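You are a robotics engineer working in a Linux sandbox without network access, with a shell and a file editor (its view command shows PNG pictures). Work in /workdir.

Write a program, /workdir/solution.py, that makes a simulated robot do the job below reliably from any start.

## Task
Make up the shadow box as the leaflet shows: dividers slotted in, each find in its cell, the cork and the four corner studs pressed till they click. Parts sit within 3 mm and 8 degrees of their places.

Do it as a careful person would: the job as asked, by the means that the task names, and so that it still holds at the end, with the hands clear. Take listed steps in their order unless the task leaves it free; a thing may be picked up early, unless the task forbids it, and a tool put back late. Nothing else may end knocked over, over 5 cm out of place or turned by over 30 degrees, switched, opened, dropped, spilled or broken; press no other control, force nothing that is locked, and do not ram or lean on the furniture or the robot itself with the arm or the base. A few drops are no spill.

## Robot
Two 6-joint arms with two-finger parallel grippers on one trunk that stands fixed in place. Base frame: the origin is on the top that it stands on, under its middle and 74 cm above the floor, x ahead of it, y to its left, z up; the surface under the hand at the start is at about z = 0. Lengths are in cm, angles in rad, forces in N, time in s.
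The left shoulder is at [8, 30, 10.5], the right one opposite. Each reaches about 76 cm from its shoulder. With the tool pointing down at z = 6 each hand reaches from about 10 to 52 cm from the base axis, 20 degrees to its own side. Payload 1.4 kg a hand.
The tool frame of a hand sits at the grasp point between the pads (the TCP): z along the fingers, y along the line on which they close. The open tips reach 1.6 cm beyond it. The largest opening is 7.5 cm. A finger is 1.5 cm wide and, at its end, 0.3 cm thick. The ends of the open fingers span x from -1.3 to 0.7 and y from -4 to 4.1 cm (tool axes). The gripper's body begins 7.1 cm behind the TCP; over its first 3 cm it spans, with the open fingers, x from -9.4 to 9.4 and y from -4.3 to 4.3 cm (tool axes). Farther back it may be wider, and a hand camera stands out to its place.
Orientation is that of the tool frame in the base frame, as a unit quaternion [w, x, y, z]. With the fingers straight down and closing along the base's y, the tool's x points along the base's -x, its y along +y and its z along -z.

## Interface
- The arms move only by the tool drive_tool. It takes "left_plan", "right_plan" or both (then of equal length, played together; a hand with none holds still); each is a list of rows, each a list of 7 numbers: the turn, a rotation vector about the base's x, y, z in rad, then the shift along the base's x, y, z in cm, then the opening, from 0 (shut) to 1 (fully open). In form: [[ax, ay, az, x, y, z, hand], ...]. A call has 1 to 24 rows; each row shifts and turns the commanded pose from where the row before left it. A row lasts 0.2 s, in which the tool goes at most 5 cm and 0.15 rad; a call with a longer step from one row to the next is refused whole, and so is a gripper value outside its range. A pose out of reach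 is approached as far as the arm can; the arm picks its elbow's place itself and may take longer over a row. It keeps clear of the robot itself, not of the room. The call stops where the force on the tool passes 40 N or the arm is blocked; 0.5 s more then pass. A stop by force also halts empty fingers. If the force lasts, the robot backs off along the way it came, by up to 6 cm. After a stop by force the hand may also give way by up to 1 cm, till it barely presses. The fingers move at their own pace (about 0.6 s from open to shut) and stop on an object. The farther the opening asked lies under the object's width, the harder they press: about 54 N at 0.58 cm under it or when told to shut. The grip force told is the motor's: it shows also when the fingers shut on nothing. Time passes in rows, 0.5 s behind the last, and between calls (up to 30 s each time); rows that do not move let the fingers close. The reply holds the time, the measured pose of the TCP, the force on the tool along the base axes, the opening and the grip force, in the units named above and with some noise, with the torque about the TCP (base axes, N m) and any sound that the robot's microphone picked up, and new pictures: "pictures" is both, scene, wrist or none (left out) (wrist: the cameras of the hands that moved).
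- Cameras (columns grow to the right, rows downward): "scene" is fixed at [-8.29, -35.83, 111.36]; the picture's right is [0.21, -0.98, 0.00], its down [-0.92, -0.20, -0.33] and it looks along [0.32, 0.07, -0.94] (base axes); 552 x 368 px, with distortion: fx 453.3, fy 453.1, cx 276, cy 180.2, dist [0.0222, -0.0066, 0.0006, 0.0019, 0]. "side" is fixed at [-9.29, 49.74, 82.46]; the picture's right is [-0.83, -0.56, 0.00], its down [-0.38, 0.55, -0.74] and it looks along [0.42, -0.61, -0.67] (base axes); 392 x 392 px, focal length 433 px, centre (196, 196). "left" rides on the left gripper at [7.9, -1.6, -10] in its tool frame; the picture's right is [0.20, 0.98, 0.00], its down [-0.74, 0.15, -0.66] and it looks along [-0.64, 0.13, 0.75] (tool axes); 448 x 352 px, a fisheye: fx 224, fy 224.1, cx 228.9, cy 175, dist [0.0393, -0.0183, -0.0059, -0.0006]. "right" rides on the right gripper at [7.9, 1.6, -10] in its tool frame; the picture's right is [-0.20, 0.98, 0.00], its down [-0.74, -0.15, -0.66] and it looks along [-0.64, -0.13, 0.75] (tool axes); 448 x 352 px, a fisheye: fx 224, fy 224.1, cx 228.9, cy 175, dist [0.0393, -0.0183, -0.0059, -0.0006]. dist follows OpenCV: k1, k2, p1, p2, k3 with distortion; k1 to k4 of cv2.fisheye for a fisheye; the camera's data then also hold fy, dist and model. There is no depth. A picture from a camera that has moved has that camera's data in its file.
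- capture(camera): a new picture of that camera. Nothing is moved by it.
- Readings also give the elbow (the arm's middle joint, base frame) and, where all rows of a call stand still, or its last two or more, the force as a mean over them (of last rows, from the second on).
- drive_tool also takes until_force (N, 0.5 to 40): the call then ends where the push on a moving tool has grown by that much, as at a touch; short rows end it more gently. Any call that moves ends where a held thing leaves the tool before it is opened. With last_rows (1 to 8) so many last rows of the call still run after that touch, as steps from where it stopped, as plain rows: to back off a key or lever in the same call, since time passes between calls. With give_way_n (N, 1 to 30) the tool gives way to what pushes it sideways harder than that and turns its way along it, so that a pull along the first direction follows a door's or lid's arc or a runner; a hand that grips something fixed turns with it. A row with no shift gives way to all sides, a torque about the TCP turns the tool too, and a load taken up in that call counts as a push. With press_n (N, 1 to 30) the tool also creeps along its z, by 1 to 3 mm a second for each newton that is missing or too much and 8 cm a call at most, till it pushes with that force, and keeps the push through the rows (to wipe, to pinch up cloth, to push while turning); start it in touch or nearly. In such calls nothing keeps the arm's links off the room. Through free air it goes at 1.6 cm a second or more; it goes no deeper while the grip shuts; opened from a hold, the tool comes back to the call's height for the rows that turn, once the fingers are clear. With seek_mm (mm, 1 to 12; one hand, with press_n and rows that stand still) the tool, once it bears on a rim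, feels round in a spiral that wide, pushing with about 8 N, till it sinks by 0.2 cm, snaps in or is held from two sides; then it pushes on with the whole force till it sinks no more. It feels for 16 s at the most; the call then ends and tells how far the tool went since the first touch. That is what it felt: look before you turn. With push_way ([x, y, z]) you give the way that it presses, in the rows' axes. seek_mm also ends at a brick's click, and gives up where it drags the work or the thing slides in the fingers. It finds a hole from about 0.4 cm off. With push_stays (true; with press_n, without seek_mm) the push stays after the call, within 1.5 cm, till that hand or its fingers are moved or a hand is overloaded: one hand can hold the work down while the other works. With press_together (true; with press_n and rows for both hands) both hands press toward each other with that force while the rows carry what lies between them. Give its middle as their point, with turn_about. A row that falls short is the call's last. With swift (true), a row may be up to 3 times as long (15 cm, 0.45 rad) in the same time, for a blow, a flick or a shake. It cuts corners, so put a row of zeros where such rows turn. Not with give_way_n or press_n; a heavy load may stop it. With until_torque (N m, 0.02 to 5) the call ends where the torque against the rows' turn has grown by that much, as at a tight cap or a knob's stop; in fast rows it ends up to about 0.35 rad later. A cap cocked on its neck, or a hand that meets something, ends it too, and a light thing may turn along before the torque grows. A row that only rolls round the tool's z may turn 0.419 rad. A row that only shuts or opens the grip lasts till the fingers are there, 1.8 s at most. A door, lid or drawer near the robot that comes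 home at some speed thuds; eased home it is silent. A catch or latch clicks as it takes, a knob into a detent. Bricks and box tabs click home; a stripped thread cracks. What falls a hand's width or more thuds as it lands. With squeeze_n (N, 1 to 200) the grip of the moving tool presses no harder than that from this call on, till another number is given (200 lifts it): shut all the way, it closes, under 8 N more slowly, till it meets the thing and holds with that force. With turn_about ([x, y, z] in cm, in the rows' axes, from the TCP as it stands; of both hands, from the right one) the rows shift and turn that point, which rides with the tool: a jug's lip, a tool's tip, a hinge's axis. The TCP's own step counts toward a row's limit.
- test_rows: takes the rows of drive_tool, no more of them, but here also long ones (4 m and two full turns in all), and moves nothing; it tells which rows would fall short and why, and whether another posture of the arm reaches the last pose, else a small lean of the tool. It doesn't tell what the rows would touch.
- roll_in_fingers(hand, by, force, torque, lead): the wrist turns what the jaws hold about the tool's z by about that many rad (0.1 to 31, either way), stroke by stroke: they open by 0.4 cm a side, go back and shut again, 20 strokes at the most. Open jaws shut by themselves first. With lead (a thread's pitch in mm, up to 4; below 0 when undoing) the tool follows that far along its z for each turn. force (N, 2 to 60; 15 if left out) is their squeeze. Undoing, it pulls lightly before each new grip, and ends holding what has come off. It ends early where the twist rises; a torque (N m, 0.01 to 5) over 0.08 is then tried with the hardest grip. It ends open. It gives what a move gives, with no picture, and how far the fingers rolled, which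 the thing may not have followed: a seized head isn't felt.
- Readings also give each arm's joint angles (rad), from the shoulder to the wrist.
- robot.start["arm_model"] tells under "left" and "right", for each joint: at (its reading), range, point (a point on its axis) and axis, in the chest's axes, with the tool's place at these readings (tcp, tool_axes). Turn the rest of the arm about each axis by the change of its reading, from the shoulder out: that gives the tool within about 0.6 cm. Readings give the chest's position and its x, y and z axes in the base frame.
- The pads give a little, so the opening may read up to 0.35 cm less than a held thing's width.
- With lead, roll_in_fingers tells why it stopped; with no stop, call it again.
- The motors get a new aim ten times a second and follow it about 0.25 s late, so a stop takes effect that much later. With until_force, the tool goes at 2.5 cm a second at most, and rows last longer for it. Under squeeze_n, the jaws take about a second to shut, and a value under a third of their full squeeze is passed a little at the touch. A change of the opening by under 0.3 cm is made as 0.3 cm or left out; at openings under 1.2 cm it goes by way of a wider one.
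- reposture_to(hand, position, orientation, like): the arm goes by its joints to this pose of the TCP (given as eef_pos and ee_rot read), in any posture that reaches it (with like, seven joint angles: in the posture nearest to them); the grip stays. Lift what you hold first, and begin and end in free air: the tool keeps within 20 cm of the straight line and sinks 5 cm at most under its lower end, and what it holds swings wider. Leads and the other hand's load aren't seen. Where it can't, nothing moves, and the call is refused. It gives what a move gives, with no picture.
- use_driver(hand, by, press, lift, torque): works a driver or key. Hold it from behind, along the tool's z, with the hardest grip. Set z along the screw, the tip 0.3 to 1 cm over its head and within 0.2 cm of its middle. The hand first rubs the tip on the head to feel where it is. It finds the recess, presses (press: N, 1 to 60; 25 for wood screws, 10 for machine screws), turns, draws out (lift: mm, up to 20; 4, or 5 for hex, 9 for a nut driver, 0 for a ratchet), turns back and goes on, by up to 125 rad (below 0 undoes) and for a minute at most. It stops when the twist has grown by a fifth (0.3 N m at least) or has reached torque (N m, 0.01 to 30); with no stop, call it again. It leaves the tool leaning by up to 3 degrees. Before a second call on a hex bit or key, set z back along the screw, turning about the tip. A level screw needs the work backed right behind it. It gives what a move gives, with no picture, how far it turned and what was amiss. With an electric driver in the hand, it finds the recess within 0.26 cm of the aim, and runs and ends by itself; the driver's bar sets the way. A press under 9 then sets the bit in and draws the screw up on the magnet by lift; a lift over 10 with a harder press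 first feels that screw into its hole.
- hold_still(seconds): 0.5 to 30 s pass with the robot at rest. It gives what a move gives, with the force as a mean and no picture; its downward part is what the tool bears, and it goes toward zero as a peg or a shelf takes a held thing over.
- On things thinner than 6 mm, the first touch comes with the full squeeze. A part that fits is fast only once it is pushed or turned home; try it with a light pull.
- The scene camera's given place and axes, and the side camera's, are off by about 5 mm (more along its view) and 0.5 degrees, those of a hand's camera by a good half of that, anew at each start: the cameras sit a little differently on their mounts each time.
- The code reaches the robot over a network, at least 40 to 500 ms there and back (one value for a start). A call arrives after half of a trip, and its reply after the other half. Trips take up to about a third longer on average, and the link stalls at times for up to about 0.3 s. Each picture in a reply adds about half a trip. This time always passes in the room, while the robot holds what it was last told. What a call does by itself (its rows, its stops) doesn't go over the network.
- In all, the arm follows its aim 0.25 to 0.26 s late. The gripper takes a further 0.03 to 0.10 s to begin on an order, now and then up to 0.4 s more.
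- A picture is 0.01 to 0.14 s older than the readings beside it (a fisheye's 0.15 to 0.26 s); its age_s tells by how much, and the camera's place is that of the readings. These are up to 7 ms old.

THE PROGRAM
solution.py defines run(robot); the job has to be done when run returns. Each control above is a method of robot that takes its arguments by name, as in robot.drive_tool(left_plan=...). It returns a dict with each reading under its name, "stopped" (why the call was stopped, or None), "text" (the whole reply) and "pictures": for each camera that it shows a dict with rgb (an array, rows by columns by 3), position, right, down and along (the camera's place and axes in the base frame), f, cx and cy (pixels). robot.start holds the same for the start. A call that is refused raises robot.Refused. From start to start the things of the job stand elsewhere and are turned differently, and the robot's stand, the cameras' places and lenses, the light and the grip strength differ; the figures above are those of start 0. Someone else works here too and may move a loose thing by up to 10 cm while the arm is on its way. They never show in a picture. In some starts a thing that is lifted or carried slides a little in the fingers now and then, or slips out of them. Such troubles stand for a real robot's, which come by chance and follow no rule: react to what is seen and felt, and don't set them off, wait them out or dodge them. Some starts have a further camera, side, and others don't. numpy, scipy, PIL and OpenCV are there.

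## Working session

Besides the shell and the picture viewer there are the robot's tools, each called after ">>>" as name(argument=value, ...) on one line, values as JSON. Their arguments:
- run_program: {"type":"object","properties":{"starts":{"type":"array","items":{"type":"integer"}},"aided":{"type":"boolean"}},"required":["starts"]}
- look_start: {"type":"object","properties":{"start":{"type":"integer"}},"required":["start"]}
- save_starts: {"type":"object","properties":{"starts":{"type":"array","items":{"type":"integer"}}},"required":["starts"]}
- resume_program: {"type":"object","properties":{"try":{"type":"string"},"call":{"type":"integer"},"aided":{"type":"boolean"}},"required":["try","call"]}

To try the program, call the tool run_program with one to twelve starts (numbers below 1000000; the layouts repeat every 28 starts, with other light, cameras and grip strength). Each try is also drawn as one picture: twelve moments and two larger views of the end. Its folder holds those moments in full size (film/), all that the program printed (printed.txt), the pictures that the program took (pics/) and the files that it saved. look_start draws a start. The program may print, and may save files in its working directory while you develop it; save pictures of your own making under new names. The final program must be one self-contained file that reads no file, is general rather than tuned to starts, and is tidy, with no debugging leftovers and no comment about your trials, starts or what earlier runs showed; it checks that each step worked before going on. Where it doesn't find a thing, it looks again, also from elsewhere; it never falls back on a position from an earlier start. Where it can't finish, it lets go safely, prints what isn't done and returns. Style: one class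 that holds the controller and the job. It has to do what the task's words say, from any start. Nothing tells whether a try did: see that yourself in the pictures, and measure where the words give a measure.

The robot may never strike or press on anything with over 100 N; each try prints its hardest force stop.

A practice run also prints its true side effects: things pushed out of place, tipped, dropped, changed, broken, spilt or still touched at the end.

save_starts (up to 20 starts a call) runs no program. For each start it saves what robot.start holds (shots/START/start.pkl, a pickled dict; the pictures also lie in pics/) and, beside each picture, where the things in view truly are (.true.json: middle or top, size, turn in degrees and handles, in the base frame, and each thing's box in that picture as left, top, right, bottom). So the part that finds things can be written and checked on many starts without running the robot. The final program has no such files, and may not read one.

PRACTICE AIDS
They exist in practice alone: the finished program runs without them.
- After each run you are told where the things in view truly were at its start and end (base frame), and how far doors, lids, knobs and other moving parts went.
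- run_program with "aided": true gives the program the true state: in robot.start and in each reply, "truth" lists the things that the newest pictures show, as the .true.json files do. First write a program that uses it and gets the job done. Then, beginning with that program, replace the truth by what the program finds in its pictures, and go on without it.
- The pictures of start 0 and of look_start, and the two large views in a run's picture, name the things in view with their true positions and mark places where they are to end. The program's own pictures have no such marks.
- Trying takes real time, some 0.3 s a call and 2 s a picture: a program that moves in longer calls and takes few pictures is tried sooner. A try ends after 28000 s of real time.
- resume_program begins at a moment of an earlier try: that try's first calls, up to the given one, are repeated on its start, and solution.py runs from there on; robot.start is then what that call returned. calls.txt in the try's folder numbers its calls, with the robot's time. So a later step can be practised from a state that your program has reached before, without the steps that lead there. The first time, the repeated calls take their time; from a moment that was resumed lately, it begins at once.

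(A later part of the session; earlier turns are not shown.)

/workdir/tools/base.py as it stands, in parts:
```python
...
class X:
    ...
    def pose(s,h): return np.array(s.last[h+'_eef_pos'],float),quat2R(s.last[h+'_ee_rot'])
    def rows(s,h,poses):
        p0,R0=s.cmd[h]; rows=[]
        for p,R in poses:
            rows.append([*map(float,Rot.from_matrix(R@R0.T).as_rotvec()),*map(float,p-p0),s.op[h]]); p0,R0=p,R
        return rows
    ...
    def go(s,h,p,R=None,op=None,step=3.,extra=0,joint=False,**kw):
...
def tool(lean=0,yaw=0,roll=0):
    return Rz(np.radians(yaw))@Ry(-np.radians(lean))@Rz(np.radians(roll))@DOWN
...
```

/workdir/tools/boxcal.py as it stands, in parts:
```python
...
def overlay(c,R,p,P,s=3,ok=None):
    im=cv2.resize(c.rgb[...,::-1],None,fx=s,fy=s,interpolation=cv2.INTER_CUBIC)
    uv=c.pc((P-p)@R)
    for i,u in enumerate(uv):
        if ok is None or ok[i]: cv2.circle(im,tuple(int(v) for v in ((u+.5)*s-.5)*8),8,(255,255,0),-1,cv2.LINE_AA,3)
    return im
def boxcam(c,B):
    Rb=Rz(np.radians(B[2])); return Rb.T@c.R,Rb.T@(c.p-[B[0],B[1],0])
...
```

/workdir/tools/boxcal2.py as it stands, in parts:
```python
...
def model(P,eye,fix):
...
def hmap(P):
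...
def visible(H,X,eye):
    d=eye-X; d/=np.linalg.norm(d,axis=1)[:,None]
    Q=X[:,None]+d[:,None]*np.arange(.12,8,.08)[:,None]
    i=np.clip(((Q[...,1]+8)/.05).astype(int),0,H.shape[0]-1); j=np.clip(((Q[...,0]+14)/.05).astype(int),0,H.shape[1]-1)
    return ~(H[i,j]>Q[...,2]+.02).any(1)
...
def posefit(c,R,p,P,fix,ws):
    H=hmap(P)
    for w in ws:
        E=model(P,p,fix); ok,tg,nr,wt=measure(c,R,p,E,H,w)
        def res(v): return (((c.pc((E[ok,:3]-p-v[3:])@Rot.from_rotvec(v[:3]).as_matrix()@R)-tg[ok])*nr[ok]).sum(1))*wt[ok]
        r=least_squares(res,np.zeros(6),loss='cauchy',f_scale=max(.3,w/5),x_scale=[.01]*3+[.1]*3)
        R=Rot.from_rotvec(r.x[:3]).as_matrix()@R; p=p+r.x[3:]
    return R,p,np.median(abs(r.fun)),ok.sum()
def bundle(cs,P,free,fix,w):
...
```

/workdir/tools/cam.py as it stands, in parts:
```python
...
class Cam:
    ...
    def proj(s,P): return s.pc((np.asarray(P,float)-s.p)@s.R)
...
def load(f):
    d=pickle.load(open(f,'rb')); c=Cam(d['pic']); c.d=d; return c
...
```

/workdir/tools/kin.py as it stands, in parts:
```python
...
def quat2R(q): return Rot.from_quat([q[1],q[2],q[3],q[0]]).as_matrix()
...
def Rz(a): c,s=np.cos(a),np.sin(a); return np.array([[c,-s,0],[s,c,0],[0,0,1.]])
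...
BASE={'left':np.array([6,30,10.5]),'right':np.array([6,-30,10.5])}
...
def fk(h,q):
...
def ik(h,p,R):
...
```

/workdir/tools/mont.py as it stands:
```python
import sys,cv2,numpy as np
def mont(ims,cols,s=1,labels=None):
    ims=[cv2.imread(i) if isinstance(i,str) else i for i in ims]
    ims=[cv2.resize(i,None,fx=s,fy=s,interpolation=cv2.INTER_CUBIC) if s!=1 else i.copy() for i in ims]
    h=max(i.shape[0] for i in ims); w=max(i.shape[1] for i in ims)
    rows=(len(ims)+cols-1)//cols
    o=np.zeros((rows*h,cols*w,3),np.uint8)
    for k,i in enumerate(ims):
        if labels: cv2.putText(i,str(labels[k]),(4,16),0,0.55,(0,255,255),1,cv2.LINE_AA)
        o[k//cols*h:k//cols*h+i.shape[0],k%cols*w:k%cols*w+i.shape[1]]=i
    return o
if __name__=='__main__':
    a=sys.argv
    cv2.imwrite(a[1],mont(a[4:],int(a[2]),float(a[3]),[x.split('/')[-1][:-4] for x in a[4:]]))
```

View /workdir/v/a.png

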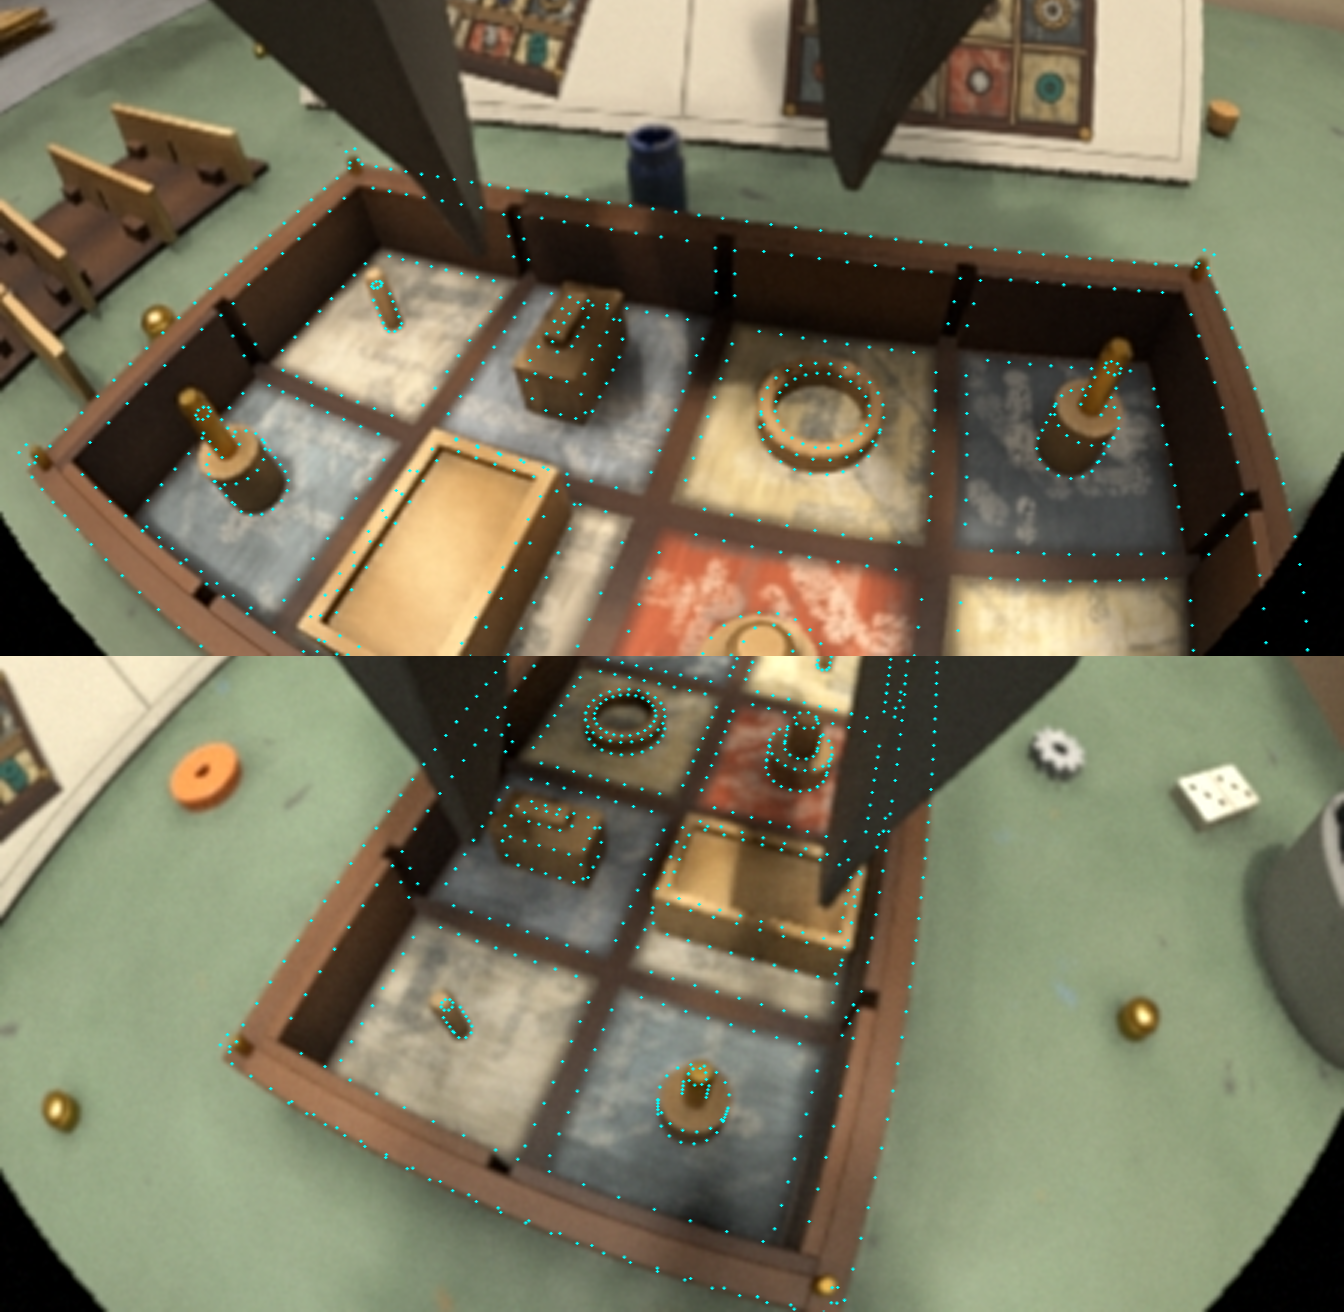

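```bash
cd /workdir; cat > tools/boxcal3.py <<'E'
import sys,glob; sys.path.insert(0,'/workdir/tools')
from boxcal2 import *
P,_=pickle.load(open('v/cal1.pkl','rb'))
P.update(pinh=4.1,pegh=2.45,kh=3.5,postr=.75,posth=2.0,fx=6.08,fy=3.06,trh=2.3,blh=2.0,tgh=2.35,tph=3.1,ringh=1.15)
cs=[]
for fs,B in ((sorted(glob.glob('runs/008_start0/*box*pkl')),[27.9,-19.5,-88]),([f'runs/006_start11/{i:03d}_right.pkl' for i in (10,11,12,13,14,15)]+sorted(glob.glob('runs/007_start11/*box_left*pkl'))+[f'runs/007_start11/{x}_right.pkl' for x in('018_smallcog','021_stud','022_stud','020_domino')],[27,-.9,-94])):
    for f in fs:
        c=load(f); c.B=B; c.f_=f; R,p=boxcam(c,B); c.bR,c.bp,e,n=posefit(c,R,p,P,False,(20,14,10,6,4,3,2))
        if e<.5: cs.append(c)
        else: print('drop',f,e)
for w in (3,3,2,2,2,1.5,1.5,1.5): print(bundle(cs,P,[k for k in P if k not in('X','xs','ys')],True,w))
print({k:round(float(P[k]),3) for k in P})
pickle.dump((P,cs),open('v/cal2.pkl','wb'))
for c in cs:
    R,p=boxcam(c,c.B); Rb=Rz(np.radians(c.B[2]))
    T=quat2R(c.d[c.d['cam']+'_ee_rot']); t=np.array(c.d[c.d['cam']+'_eef_pos'])
    dR=Rb@c.bR@c.R.T; tp=Rb@c.bp+[*c.B[:2],0]+dR@(t-c.p)
    print(c.f_[5:],'rot',np.degrees(Rot.from_matrix(dR).as_rotvec()).round(2),'tool',(T.T@np.degrees(Rot.from_matrix(dR).as_rotvec())).round(2),'tcp',(tp-t).round(2),np.array(c.d[c.d['cam']+'_joint angles']).round(1))
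cv2.imwrite('v/a.png',mont([overlay(c,c.bR,c.bp,(E:=model(P,c.bp,True))[:,:3],4,visible(hmap(P),E[:,:3],c.bp))[::-1,::-1][650:,100:1700].copy() for c in (cs[5],cs[17])],1,1))
E
python3 tools/boxcal3.py
```

```text
drop runs/006_start11/010_right.pkl 0.610568875338788
0.32376032797945165
0.3183629698891304
0.2653318179737737
0.2496013226489349
0.2461733638557754
0.2313461079588664
0.22721184615270315
0.22528202031327516
{'H': 2.963, 'xi': 11.805, 'yi': 6.102, 'F': 0.482, 'cx': 2.68, 'cy': 2.871, 'px': 6.025, 'py': 3.193, 'slot': 0.23, 'xs': 12.2, 'ys': 6.5, 'Hl': 2.939, 'X': 12.9, 'Y': 7.191, 'pegr': 0.28, 'pegh': 2.335, 'postr': 0.789, 'posth': 1.953, 'pinr': 0.285, 'pinh': 3.923, 'ringR': 1.434, 'ringr': 1.056, 'ringh': 1.107, 'tbR': 1.054, 'tbh': 1.375, 'tpr': 0.524, 'tph': 2.78, 'blx': 0.793, 'bly': 1.486, 'blh': 2.133, 'tgx': 0.273, 'tgy': 0.775, 'tgh': 2.602, 'trx': 1.476, 'try_': 2.587, 'trh': 2.279, 'tix': 1.143, 'tiy': 2.257, 'kx': 12.355, 'ky': 6.646, 'kr': 0.171, 'kh': 3.503, 'fy': 3.15, 'fx': 6.002}
008_start0/001_box_right.pkl rot [ 1.19 -0.46  0.35] tool [-1.19 -0.46 -0.35] tcp [ 0.09  0.21 -0.26] [0.2 0.1 0.  2.  1.1 1.6 0.2]
008_start0/002_box_right.pkl rot [0.86 0.15 0.42] tool [-0.86  0.16 -0.42] tcp [ 0.15  0.19 -0.34] [0.5 0.2 0.  1.8 1.1 1.6 0.5]
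008_start0/003_box_right.pkl rot [1.36 0.24 0.7 ] tool [-0.24 -1.36 -0.7 ] tcp [-0.29  0.32 -0.42] [ 0.5 -0.1  0.   2.1  1.1  1.6 -1.1]
008_start0/004_box_right.pkl rot [1.2  0.5  0.51] tool [-0.5 -1.2 -0.5] tcp [-0.23  0.14 -0.47] [ 0.7  0.1  0.   1.9  1.1  1.6 -0.8]
008_start0/005_box_right.pkl rot [1.49 0.04 0.18] tool [-1.   -1.03 -0.45] tcp [-0.04  0.38 -0.52] [ 0.6  0.4  0.   1.7  1.3  1.6 -0.2]
008_start0/006_box_right.pkl rot [ 0.58 -0.3   1.03] tool [-0.68 -0.56 -0.85] tcp [-0.04  0.3  -0.26] [ 0.4 -0.1  0.   2.1  0.8  1.5 -0.1]
008_start0/007_box_right.pkl rot [ 1.16 -0.32  0.56] tool [ 0.23 -1.09 -0.72] tcp [-0.22  0.19 -0.24] [ 0.5 -0.2  0.   2.2  1.   1.2 -1.2]
008_start0/008_box_right.pkl rot [ 0.69 -0.1   0.95] tool [-0.85  0.42 -0.7 ] tcp [ 0.07  0.22 -0.25] [ 0.1 -0.3  0.   2.2  0.9  1.8  0.9]
008_start0/009_box_right.pkl rot [0.93 0.76 0.45] tool [ 0.01 -1.2  -0.45] tcp [-0.32  0.05 -0.45] [ 0.7 -0.1  0.   2.2  1.1  1.6 -1.6]
008_start0/010_box_right.pkl rot [ 0.85 -0.52  0.6 ] tool [-0.88  0.47 -0.59] tcp [ 0.16  0.08 -0.19] [-0.   0.1  0.   2.   1.1  1.6  1. ]
008_start0/011_box_right.pkl rot [0.37 0.34 0.72] tool [-0.6   0.34 -0.55] tcp [ 0.12  0.1  -0.3 ] [0.6 0.  0.  2.  0.8 1.8 0.6]
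008_start0/012_box_right.pkl rot [0.29 0.68 0.62] tool [-0.12  0.74 -0.61] tcp [ 0.11  0.04 -0.32] [0.7 0.  0.  2.  1.  1.9 1.2]
006_start11/011_right.pkl rot [-3.06 -0.13  2.85] tool [ 2.14  0.96 -3.46] tcp [-0.26 -0.64 -0.97] [0.8 0.5 0.  1.4 0.8 1.5 0.8]
006_start11/012_right.pkl rot [-1.9   0.6   3.13] tool [ 1.92  0.61 -3.11] tcp [-0.18 -0.59 -0.42] [0.8 0.5 0.  1.3 1.4 1.6 0.8]
006_start11/013_right.pkl rot [-1.83  0.24  3.1 ] tool [-0.55  1.76 -3.1 ] tcp [ 0.55 -0.92 -0.45] [ 1.   0.5  0.   1.3  1.4  1.6 -0.8]
006_start11/014_right.pkl rot [-2.12  0.8   3.39] tool [ 2.15 -0.75 -3.38] tcp [-0.34 -0.16 -0.47] [0.8 0.3 0.  1.5 1.4 1.6 1.5]
006_start11/015_right.pkl rot [-2.02  0.65  3.08] tool [ 2.02  0.63 -3.09] tcp [-0.14 -0.65 -0.39] [0.8 0.4 0.  1.5 1.2 1.6 0.8]
007_start11/034_box_left.pkl rot [-0.51 -0.64  3.07] tool [ 0.49 -0.67 -3.06] tcp [-0.51 -0.34  0.09] [0.7 0.4 0.  1.6 1.1 1.6 0.7]
007_start11/035_box_left.pkl rot [-0.6  -0.43  3.23] tool [-0.45 -0.6  -3.23] tcp [-0.71  0.45 -0.04] [ 1.   0.4  0.   1.6  1.2  1.6 -0.6]
007_start11/036_box_left.pkl rot [-0.45 -0.14  3.01] tool [-0.66 -0.44 -2.94] tcp [-0.7   0.56 -0.1 ] [ 1.   0.4  0.   1.6  1.   1.5 -0.6]
007_start11/037_box_left.pkl rot [-1.19  0.04  2.38] tool [ 0.16 -0.58 -2.6 ] tcp [-0.99 -0.04 -0.1 ] [0.9 0.3 0.  1.7 0.8 1.7 0.3]
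007_start11/038_box_left.pkl rot [-0.29  0.62  2.79] tool [-0.67 -0.38 -2.76] tcp [-0.6   0.74 -0.12] [ 0.9  0.   0.   2.   0.8  1.3 -0.8]
007_start11/039_box_left.pkl rot [-0.8  -1.13  3.  ] tool [ 0.27 -0.25 -3.28] tcp [-0.35 -0.66  0.  ] [0.8 0.1 0.  1.9 1.1 1.9 1.6]
007_start11/040_box_left.pkl rot [-0.62 -0.21  3.16] tool [-0.56 -0.33 -3.16] tcp [-0.44  0.66 -0.03] [ 1.   0.3  0.   1.8  1.1  1.6 -1.2]
007_start11/041_box_left.pkl rot [-0.4  -1.02  2.94] tool [ 1.08 -0.17 -2.94] tcp [-0.03 -0.39  0.2 ] [0.5 0.2 0.  1.8 1.1 1.6 1.6]
007_start11/018_smallcog_right.pkl rot [-3.52 -0.53  3.31] tool [ 1.75  0.74 -4.48] tcp [ 0.22 -1.09 -0.9 ] [ 1.3 -0.2  0.   2.2  0.9  1.9  0.9]
007_start11/021_stud_right.pkl rot [-1.76  1.17  3.39] tool [ 1.54  0.74 -3.61] tcp [-0.39 -0.27 -0.36] [0.6 0.2 0.  1.6 1.3 1.7 0.8]
007_start11/022_stud_right.pkl rot [-3.1   1.29  2.94] tool [ 1.37  0.11 -4.25] tcp [-0.31 -0.49 -0.66] [0.8 0.1 0.  1.7 1.1 2.1 1. ]
007_start11/020_domino_right.pkl rot [-3.69 -1.56  3.17] tool [ 2.14  1.18 -4.49] tcp [ 0.43 -1.28 -0.93] [ 1.6 -0.3  0.   2.1  1.   1.9  0.9]
```

View /workdir/v/a.png

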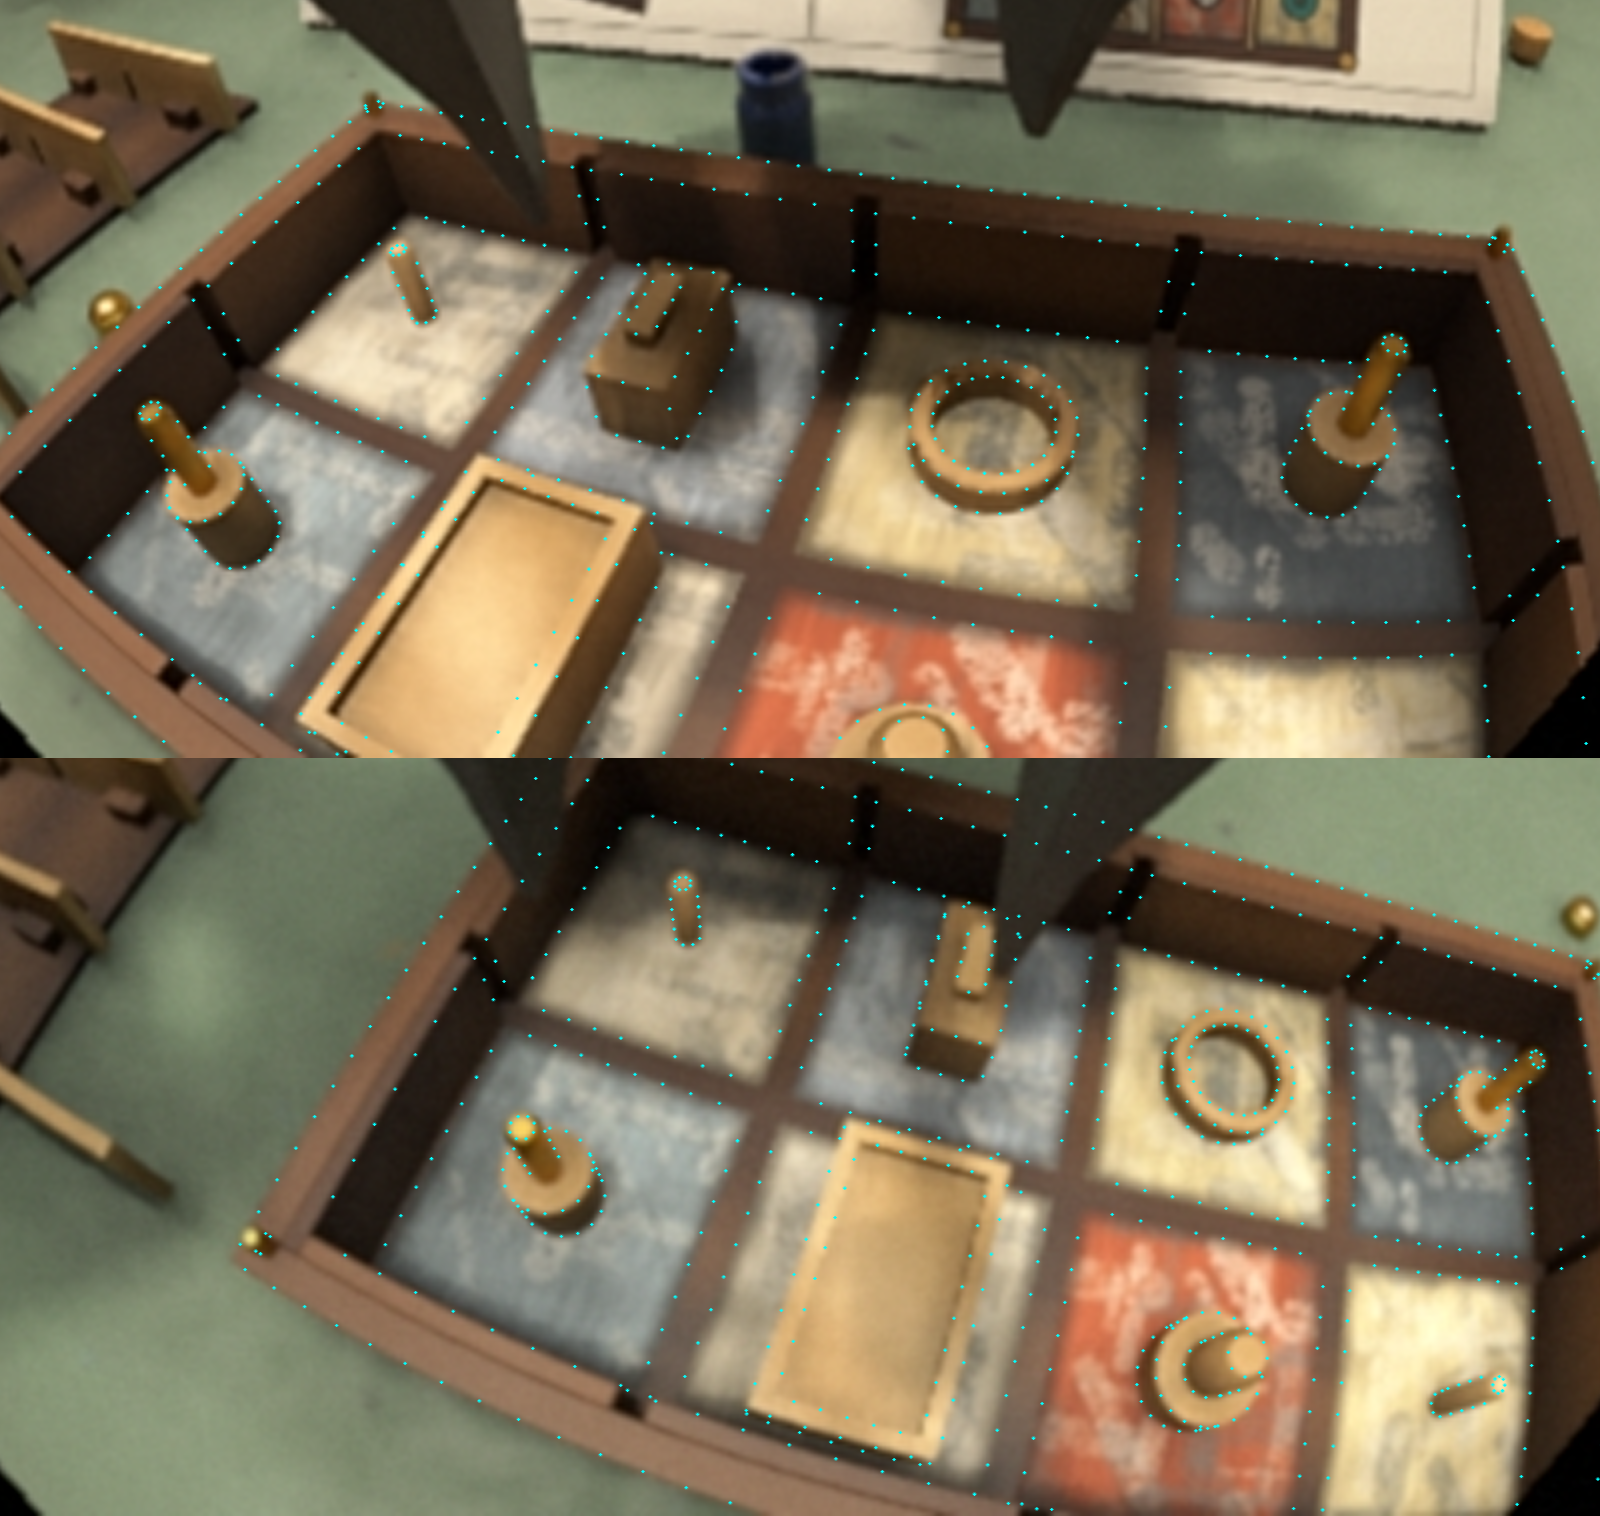

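```bash
cd /workdir; cat > tools/armcal.py <<'E'
import sys,glob; sys.path.insert(0,'/workdir/tools')
from boxcal2 import *
P,cs=pickle.load(open('v/cal2.pkl','rb'))
for c in cs:
    h=c.d['cam']; T=quat2R(c.d[h+'_ee_rot']); t=np.array(c.d[h+'_eef_pos'])
    c.m=(T.T@c.R,T.T@(c.p-t))
for grp in ([c for c in cs if 'start0' in c.f_],[c for c in cs if 'start11' in c.f_ and c.d['cam']=='right'],[c for c in cs if c.d['cam']=='left']):
    h=grp[0].d['cam']
    Rm=Rot.from_matrix([c.m[0] for c in grp]).mean().as_matrix(); pm=np.mean([c.m[1] for c in grp],0)
    print(h,Rm.T.round(4).tolist(),pm,np.std([c.m[1] for c in grp],0))
    for mode in (0,1):
      def res(v,full=False):
        out=[]
        for c in grp:
            T=c.R@Rm.T; t=c.p-T@pm; q=ik(h,t,T)
            dq=v[:6].copy()
            if mode:
                dq[1]+=v[16]*np.sin(q[1])+v[17]*np.sin(q[1]+q[2]); dq[2]+=v[18]*np.sin(q[1]+q[2]); dq[3]+=v[19]*np.sin(q[1]+q[2]+q[3])
            t,T=fk(h,q+dq); R=T@Rot.from_rotvec(v[6:9]).as_matrix()@Rm; p=t+T@(pm+v[9:12])
            Rb=Rz(np.radians(c.B[2])+v[12]); Rt=Rb@c.bR; pt=Rb@c.bp+[*c.B[:2],0]+v[13:16]
            k=Rm.T@-pm
            out.append(np.r_[np.degrees(Rot.from_matrix(Rt@R.T).as_rotvec()),pt+Rt@k-p-R@k])
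        out=np.array(out)
        if full: return out
        return np.r_[(out/[.1,.1,.1,.03,.03,.03]).ravel(),v[:6]/.03,v[6:9]/.005,v[9:12]/.2,v[12]/.005,v[13:16]/.05,v[16:]/.02]
      r=least_squares(res,np.zeros(20)); v=r.x
      print('dq',np.degrees(v[:6]).round(2),'mount',np.degrees(v[6:9]).round(2),v[9:12].round(2),'box',np.degrees(v[12]).round(2),v[13:16].round(2),'sag',np.degrees(v[16:]).round(2),'rms',res(v,True).std(0).round(3))
    print(res(v,True).round(2))
E
python3 tools/armcal.py
```

```text
right [[-0.2023, 0.9793, -0.0003], [-0.7379, -0.1527, -0.6574], [-0.6438, -0.1327, 0.7536]] [ 7.91   1.682 -9.97 ] [0.082 0.053 0.018]
dq [-0.48 -0.1   1.42 -1.54 -1.06 -1.16] mount [ 0.03 -0.23 -0.14] [-0.15  0.21 -0.17] box 0.26 [-0.04 -0.04 -0.02] sag [0. 0. 0. 0.] rms [0.129 0.151 0.132 0.02  0.053 0.05 ]
dq [-0.47 -0.34  0.76 -1.25 -1.04 -1.16] mount [-0.01 -0.24 -0.14] [-0.13  0.22 -0.04] box 0.27 [-0.06 -0.05 -0.01] sag [0.33 0.12 0.5  0.54] rms [0.121 0.137 0.131 0.025 0.049 0.044]
[[ 0.12 -0.12 -0.21 -0.   -0.07  0.07]
 [-0.15  0.06 -0.13 -0.01 -0.02 -0.02]
 [ 0.06  0.04  0.14 -0.01  0.05 -0.01]
 [ 0.03 -0.03 -0.06 -0.01 -0.06 -0.06]
 [ 0.08 -0.31 -0.08 -0.02  0.08 -0.03]
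 [-0.11 -0.14  0.19  0.04  0.07  0.01]
 [-0.18 -0.13 -0.05  0.02 -0.02 -0.03]
 [ 0.13 -0.13  0.24 -0.01  0.06  0.05]
 [-0.24  0.15 -0.11  0.01 -0.04 -0.04]
 [ 0.03 -0.08  0.04 -0.01  0.03  0.09]
 [-0.08  0.13 -0.06  0.06 -0.03 -0.02]
 [-0.12  0.15  0.01 -0.04 -0.03 -0.01]]
right [[-0.2026, 0.9793, -0.0008], [-0.7384, -0.1534, -0.6566], [-0.6431, -0.1325, 0.7542]] [ 7.92   1.678 -9.975] [0.057 0.032 0.02 ]
dq [-0.6   0.13  1.47  0.22  0.5  -2.88] mount [ 0.31 -0.11 -0.13] [ 0.49  0.17 -0.25] box -1.02 [-0.3  -0.33  0.07] sag [0. 0. 0. 0.] rms [0.313 0.134 0.256 0.091 0.06  0.094]
dq [-0.45  0.89 -0.72  0.6   0.65 -2.66] mount [ 0.1  -0.14 -0.08] [ 0.51  0.07 -0.16] box -1.07 [-0.22 -0.22  0.05] sag [-0.92  0.01  1.42  0.62] rms [0.245 0.095 0.225 0.097 0.063 0.091]
[[-0.4  -0.1   0.08  0.17 -0.03 -0.03]
 [-0.11 -0.05 -0.24  0.04 -0.01 -0.02]
 [-0.14 -0.15 -0.26 -0.04 -0.03 -0.12]
 [-0.2  -0.06  0.02 -0.1   0.09  0.07]
 [-0.24  0.04 -0.28  0.13 -0.02 -0.01]
 [ 0.16 -0.01  0.41  0.11  0.   -0.08]
 [ 0.31 -0.12  0.1  -0.07  0.14  0.18]
 [ 0.29 -0.18  0.09 -0.1   0.01  0.09]
 [-0.31  0.14  0.25 -0.05 -0.08 -0.09]]
left [[0.2036, 0.979, -0.0003], [-0.7385, 0.1534, -0.6566], [-0.6428, 0.134, 0.7542]] [  7.878  -1.624 -10.075] [0.035 0.019 0.016]
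dq [ 0.1  -0.23  1.9  -2.32  0.07  2.42] mount [ 0.08 -0.07  0.04] [ 0.37 -0.29 -0.74] box -0.73 [ 0.13 -0.13 -0.01] sag [0. 0. 0. 0.] rms [0.106 0.138 0.203 0.038 0.032 0.083]
dq [ 0.09 -1.31  0.2  -2.3   0.06  2.42] mount [ 0.06 -0.1   0.04] [ 0.36 -0.29 -0.7 ] box -0.71 [ 0.08 -0.07 -0.  ] sag [0.43 0.82 2.07 0.31] rms [0.116 0.145 0.204 0.039 0.032 0.068]
[[-0.08 -0.07  0.06  0.06  0.05  0.08]
 [-0.04 -0.12  0.23  0.01  0.04 -0.04]
 [ 0.06 -0.28  0.04 -0.03  0.03 -0.05]
 [-0.    0.05 -0.48 -0.06 -0.05 -0.03]
 [ 0.17  0.04  0.01  0.05 -0.04 -0.04]
 [ 0.24  0.12  0.15 -0.03 -0.02  0.07]
 [ 0.    0.08  0.15 -0.04 -0.   -0.09]
 [-0.11 -0.27 -0.07  0.    0.01  0.11]]
```

```bash
cd /workdir
python3 - <<'E'
import sys,glob,json; sys.path.insert(0,'tools')
from mont import *
from cam import *
ims=[]
x,y=np.meshgrid(np.arange(85,-15,-.45),np.arange(85,-85,-.45),indexing='ij')
allp={}
for i in range(28):
    d=pickle.load(open(f'shots/{i}/start.pkl','rb')); c=Cam(d['pictures']['scene'])
    T=[t for f in glob.glob(f'shots/{i}/pics/*.true.json') for t in json.load(open(f))['things']]
    S=sorted({tuple(t['centre']) for t in T if t['name']=='short divider'}); yaw=[t['yaw'] for t in T if t['name']=='short divider'][0]
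    a=np.radians(yaw+90); R=np.array([[np.cos(a),-np.sin(a)],[np.sin(a),np.cos(a)]]); o=np.array(S[1][:2])-R@[30.5,28.3]
    L=[t for t in T if t['name']=='long divider'][0]
    print(i,o.round(1),yaw,'long',(R.T@(np.array(L['centre'][:2])-o)).round(1),L['centre'][2],L['yaw']-yaw,L['tilt'],end=' | ')
    for t in T: allp.setdefault(t['name'],set()).add((*(R.T@(np.array(t['centre'][:2])-o)).round(0),t['tilt'],*t['centre'][:2]))
    P=np.stack([x,y],-1)@R.T+o; uv=c.proj(np.concatenate([P,0*x[...,None]],-1)).astype(np.float32)
    im=cv2.remap(c.rgb[...,::-1].copy(),uv[...,0],uv[...,1],cv2.INTER_LINEAR)
    for yy in(21,-21): cv2.circle(im,(int((85-yy)/.45),int(35/.45)),3,(255,0,255),1)
    ims.append(im)
print()
for k,v in allp.items(): v=np.array(list(v)); print(k,v.min(0),v.max(0))
cv2.imwrite('v/a.png',mont([ims[i] for i in (0,1,2,3,4,5,7,9,13,14,15,17,20,21,24,27)],4,1,(0,1,2,3,4,5,7,9,13,14,15,17,20,21,24,27)))
E
```

```text
0 [  0. -20.] -90.0 long [23.1 28.6] 1.8 1.0 0 | 1 [  0. -10.] -90.0 long [21.5 28.3] 1.8 0.0 0 | 2 [ 0. 10.] -90.0 long [21.5 28.3] 1.8 0.0 0 | 3 [ 0. 15.] -90.0 long [22.9 28.4] 1.8 4.0 0 | 4 [-5. -5.] -90.0 long [21.5 28.3] 1.8 0.0 0 | 5 [0. 0.] -90.0 long [21.5 28.3] 1.8 0.0 0 | 6 [ 0. 15.] -90.0 long [21.5 28.3] 1.8 0.0 0 | 7 [  0. -20.] -90.0 long [21.5 28.3] 1.8 0.0 0 | 8 [  0. -10.] -90.0 long [21.5 28.3] 1.8 0.0 0 | 9 [ 0. 10.] -90.0 long [23.3 28.5] 1.8 -3.0 0 | 10 [0. 0.] -90.0 long [21.5 28.3] 1.8 0.0 0 | 11 [0. 0.] -90.0 long [21.5 28.3] 1.8 0.0 0 | 12 [  0. -20.] -90.0 long [21.5 28.3] 1.8 0.0 0 | 13 [  0. -10.] -90.0 long [21.5 28.3] 1.8 0.0 0 | 14 [  0. -10.] -90.0 long [23.3 28.3] 1.8 2.0 0 | 15 [ 0. 20.] -90.0 long [21.5 28.3] 1.8 0.0 0 | 16 [0. 0.] -90.0 long [21.5 28.3] 1.8 0.0 0 | 17 [0. 0.] -90.0 long [21.5 28.3] 1.8 0.0 0 |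 18 [  0. -10.] -90.0 long [21.5 28.3] 1.8 0.0 0 | 19 [ 0. 10.] -90.0 long [21.5 28.3] 1.8 0.0 0 | 20 [ -5. -15.] -90.0 long [21.5 28.3] 1.8 0.0 0 | 21 [ 0. 20.] -90.0 long [21.5 28.3] 1.8 0.0 0 | 22 [ 0. 10.] -90.0 long [22.7 28.3] 1.8 -2.0 0 | 23 [0. 0.] -90.0 long [21.5 28.3] 1.8 0.0 0 | 24 [ 0. 10.] -90.0 long [23.  28.5] 1.8 -4.0 0 | 25 [ 0. 10.] -90.0 long [21.5 28.3] 1.8 0.0 0 | 26 [ 0. 10.] -90.0 long [21.5 28.3] 1.8 0.0 0 | 27 [ 14.1 -35.4] -45.0 long [22.9 28.2] 1.8 -3.0 0 | 
shadow box [ 15.   -4.    0.   20.9 -26.3] [31.   7.   0.  31.4 20.6]
red spool [  3.  -46.    0.    3.  -48.3] [48.   5.   0.  67.6 24.7]
teal spool [  8.  -50.    0.    8.2 -52.2] [50.   4.   0.  50.   5.6]
tiny bottle [ 13.  -42.    0.   13.  -46.2] [53.  14.   0.  53.  14.5]
large cog [  5.  -42.    0.    4.6 -62.3] [53.  -0.   0.  68.4 -0.3]
small cog [  5.  -48.    0.    0.  -58.5] [45.  15.   0.  62.5 16.3]
large disc bead [  7.  -47.    0.    6.9 -65.8] [45.   2.   0.  47.1  5.6]
small disc bead [ 12.  -46.    0.   12.3 -66. ] [50.  -5.   0.  49.8 -4.9]
domino [  4.  -46.    0.    0.7 -65.8] [47.  10.   0.  47.3  5.6]
resin mask [  6.  -44.    0.    5.9 -63.5] [51.   0.   0.  51.1 10.3]
thimble [ 10.  -40.    0.    9.6 -50.3] [50.  18.   0.  63.9 28.3]
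long divider [22.  28.   0.  10.4  0.8] [23.  29.   0.  23.3 48.3]
short divider [26.  28.   0.  12.5  3. ] [35.  28.   0.  35.  48.3]
cork [  4.  -46.    0.    3.8 -65.7] [50.   7.   0.  50.2 21.8]
corner stud [35.  -9.   0.  30.3 -8.8] [42.  17.   0.  41.8  2.4]
```

View /workdir/v/a.png

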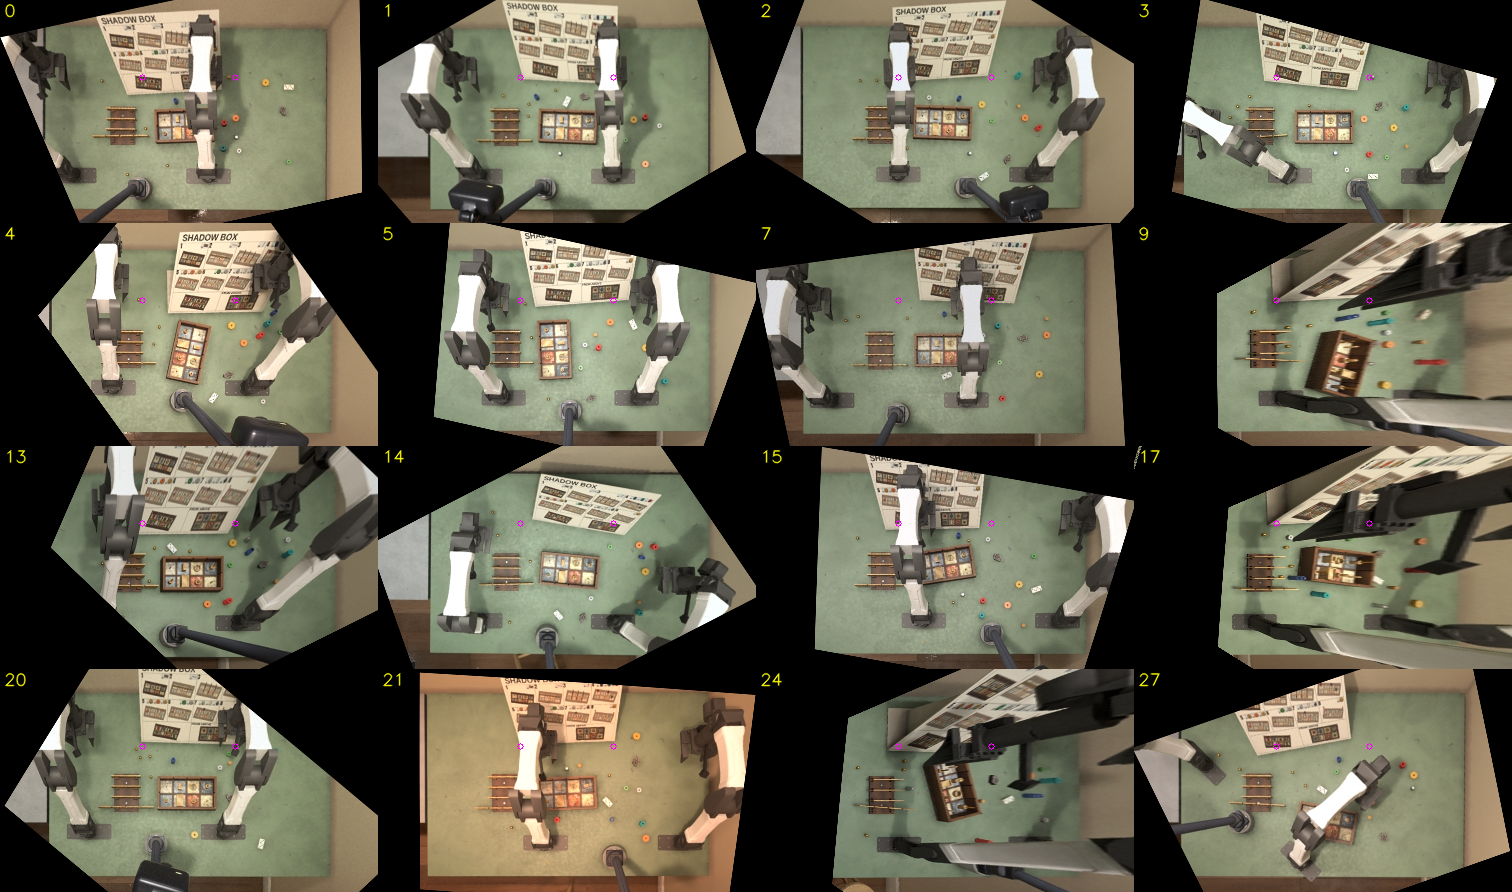

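```bash
cd /workdir; python3 - <<'E'
import sys,glob,json; sys.path.insert(0,'tools')
from kin import *
for i in range(28):
    T={(t['name'],tuple(t['centre'])):t for f in glob.glob(f'shots/{i}/pics/*.true.json') for t in json.load(open(f))['things']}.values()
    B=[t for t in T if t['name']=='shadow box'][0]; R=Rz(np.radians(B['yaw']))
    cs=[np.array(B['centre'])+R@[x,y,0] for x in(-12.4,12.4) for y in(-6.6,6.6)]
    D=lambda p,h: np.linalg.norm((p-BASE[h])[:2])
    far=[f"{t['name']}:{min(D(np.array(t['centre']),h) for h in BASE):.0f}" for t in T if not 13<min(D(np.array(t['centre']),h) for h in BASE)<48]
    near=[]
    for t in T:
        if t is B or 'div' in t['name']: continue
        p=R.T@(np.array(t['centre'])-B['centre']); d=np.linalg.norm(np.maximum(0,abs(p[:2])-[12.9,7.2]))-max(t['size'][:2])/2
        e=min(np.linalg.norm(np.array(t['centre'][:2])-u['centre'][:2])-max(t['size'][:2])/2-max(u['size'][:2])/2 for u in T if u is not t and u is not B and 'div' not in u['name'])
        near.append((d,e,np.hypot(*t['centre'][:2])))
    print(i,'box L/R',[round(D(np.array(B['centre']),h)) for h in BASE],'corners',[round(min(D(c,h) for h in BASE)) for c in cs],'mast',round(min(np.hypot(*c[:2]) for c in cs)),'gap',np.min(near,0).round(1),*far)
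E
```

```text
0 box L/R [54, 24] corners [27, 36, 16, 29] mast 22 gap [ 2.9  3.1 40.8] large cog:49 domino:54
1 box L/R [45, 30] corners [31, 40, 17, 29] mast 22 gap [ 2.3  2.1 17.1] cork:11
2 box L/R [30, 46] corners [18, 31, 32, 40] mast 22 gap [3.1 3.5 9.7] resin mask:13
3 box L/R [26, 50] corners [15, 28, 31, 39] mast 21 gap [3.4 5.1 9.2] thimble:50
4 box L/R [36, 31] corners [41, 32, 24, 23] mast 10 gap [ 6.8  3.2 14.6] small cog:9 resin mask:11 long divider:12
5 box L/R [31, 42] corners [37, 45, 19, 31] mast 15 gap [ 3.2  3.7 11.2] tiny bottle:48 thimble:10
6 box L/R [26, 48] corners [14, 27, 32, 40] mast 21 gap [3.  3.6 8.9] small disc bead:12
7 box L/R [55, 24] corners [27, 36, 16, 29] mast 23 gap [ 1.6  4.8 27.3] cork:51
8 box L/R [46, 30] corners [32, 40, 17, 30] mast 22 gap [ 2.5  3.5 15.9] tiny bottle:10
9 box L/R [26, 42] corners [24, 12, 38, 34] mast 10 gap [ 4.8  2.7 18.9]
10 box L/R [38, 36] corners [24, 33, 23, 33] mast 24 gap [ 3.6  2.9 20. ] resin mask:10
11 box L/R [37, 36] corners [24, 34, 22, 31] mast 23 gap [4.8 4.7 8.9] large disc bead:48 thimble:13 cork:11
12 box L/R [49, 26] corners [12, 24, 34, 39] mast 16 gap [ 4.9  3.  41.2] small disc bead:49 thimble:13
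13 box L/R [44, 30] corners [30, 38, 17, 29] mast 21 gap [ 2.7  3.7 21.5] red spool:11
14 box L/R [46, 31] corners [32, 42, 18, 30] mast 24 gap [ 3.4  2.4 10.5] teal spool:12
15 box L/R [26, 56] corners [16, 29, 30, 39] mast 27 gap [3.8 4.1 9.2]
16 box L/R [40, 34] corners [26, 34, 21, 32] mast 22 gap [ 3.6  2.5 10.5]
17 box L/R [41, 37] corners [28, 39, 23, 33] mast 27 gap [ 2.2  4.9 19.2] thimble:10
18 box L/R [46, 30] corners [32, 40, 17, 30] mast 22 gap [ 2.6  3.1 24.9] large cog:11
19 box L/R [30, 46] corners [17, 30, 32, 40] mast 22 gap [ 3.8  2.7 11.6]
20 box L/R [47, 24] corners [31, 37, 11, 24] mast 16 gap [ 2.3  2.4 17.7] large cog:13
21 box L/R [24, 55] corners [15, 28, 27, 36] mast 23 gap [ 2.7  3.7 16.4] red spool:12 large cog:51
22 box L/R [28, 46] corners [15, 27, 32, 41] mast 22 gap [4.3 4.3 8.9]
23 box L/R [37, 37] corners [23, 34, 23, 34] mast 25 gap [ 2.6  3.2 14.3]
24 box L/R [33, 46] corners [37, 46, 21, 33] mast 21 gap [4.9 3.1 9.5] small cog:12
25 box L/R [31, 49] corners [20, 33, 35, 43] mast 24 gap [ 2.6  3.5 15.3] small cog:49
26 box L/R [27, 44] corners [14, 26, 30, 37] mast 18 gap [3.9 1.9 9.6]
27 box L/R [60, 20] corners [13, 26, 24, 33] mast 24 gap [ 4.3  3.2 37.8] red spool:62 large cog:63 small cog:57 thimble:59
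```

```bash
cd /workdir; cat > solution.py <<'E'
import sys; sys.path.insert(0,'/workdir/tools')
from base import *
def run(robot):
    t0=time.time()
    x=X(robot); h='right'
    s=int(os.getcwd().split('start')[-1])
    if s==11:
        x.go(h,[30,-30,12],tool(0))
        r=robot.test_rows(right_plan=x.rows(h,[(np.array(p,float),R) for p,R in (([20,-30,10],tool(0)),([16,-30,2],tool(0)),([25,-30,5],tool(0)),([70,-30,5],tool(0)),([25,-30,5],tool(0)))])); print(r)
        r=robot.test_rows(right_plan=x.rows(h,[(np.array(p,float),R) for p,R in (([25,-30,10],tool(0)),)])); print(r)
        out=[]
        for lean in (0,15,-15):
          for roll in (-110,-75,-40,0,40,75,110):
            R=tool(lean,0,roll); a=np.array([32,-30,2.]); b=np.array([6,-30,2.])
            r=robot.test_rows(right_plan=x.rows(h,[(a,R)]+[(a+(b-a)*k/23,R) for k in range(1,24)])); out.append(('base',lean,roll,r['text']))
        for lean in (0,20):
          for yaw in (0,45,90,135,180):
            R=tool(lean,90,yaw-90); a=np.array([22,-4,2.]); b=np.array([-1,-4,2.])
            r=robot.test_rows(right_plan=x.rows(h,[(np.array([22,-4,8.]),R)]+[(a+(b-a)*k/22,R) for k in range(0,23)])); out.append(('mastx',lean,yaw,r['text']))
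            a=np.array([2,-22,2.]); b=np.array([0,0,2.])
            r=robot.test_rows(right_plan=x.rows(h,[(np.array([22,-14,8.]),R)]+[(a+(b-a)*k/22,R) for k in range(0,23)])); out.append(('masty',lean,yaw,r['text']))
        pickle.dump(out,open('tests.pkl','wb')); print('real',time.time()-t0,robot.hold_still(seconds=.5)['time'])
        return
    h='right' if s==6 else 'left'
    p=[30,-30 if h=='right' else 30,10]
    x.go(h,p,tool(0)); q=ik(h,p,tool(0)); log=[]
    def mv(q,extra=0):
        P=fk(h,q); x.last=robot.drive_tool(**{h+'_plan':x.rows(h,[P])+[[0,0,0,0,0,0,1]]*extra}); x.cmd[h]=list(P)
        print(x.last['time'],'cmd',(q-q0)*1e3,'got',(ik(h,*x.pose(h))-q0)*1e3)
    q0=q.copy()
    np.set_printoptions(precision=0)
    for d in (30,30,0,-30,-30,0,-10,-5,0,5,10,15,20,10,5,0,-5,-10,-20):
        mv(q0+d*1e-3)
    print('extra')
    for d in (30,0,-30,0): mv(q0+d*1e-3,3)
    np.set_printoptions(precision=2)
    p=[38,-30,0] if h=='right' else [42,33,0]
    x.go(h,[*p[:2],5],tool(0),op=0.2)
    for z in (3,2.4,2.1,1.8,1.5,1.2,.9,.6,.3,0,1,2,3): x.go(h,[*p[:2],z],extra=2)
    r=robot.drive_tool(**{h+'_plan':[[0,0,0,0,0,-.3,.2]]*10},until_force=3); print(r['text'])
    for i in range(2): r=robot.drive_tool(**{h+'_plan':[[0,0,0,0,0,0,.2]]*2}); print(r[h+'_eef_pos'],r[h+'_force'])
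    r=robot.drive_tool(**{h+'_plan':[[0,0,0,0,0,0,.2]]*5},press_n=10); print(r['text'])
    for i in range(2): r=robot.drive_tool(**{h+'_plan':[[0,0,0,0,0,0,.2]]*2}); print(r[h+'_eef_pos'],r[h+'_force'])
    for i in range(3): r=robot.drive_tool(**{h+'_plan':[[0,0,0,0,0,1,.2]]*1}); print(r[h+'_eef_pos'],r[h+'_force'])
E
```

```text
(no output)
```

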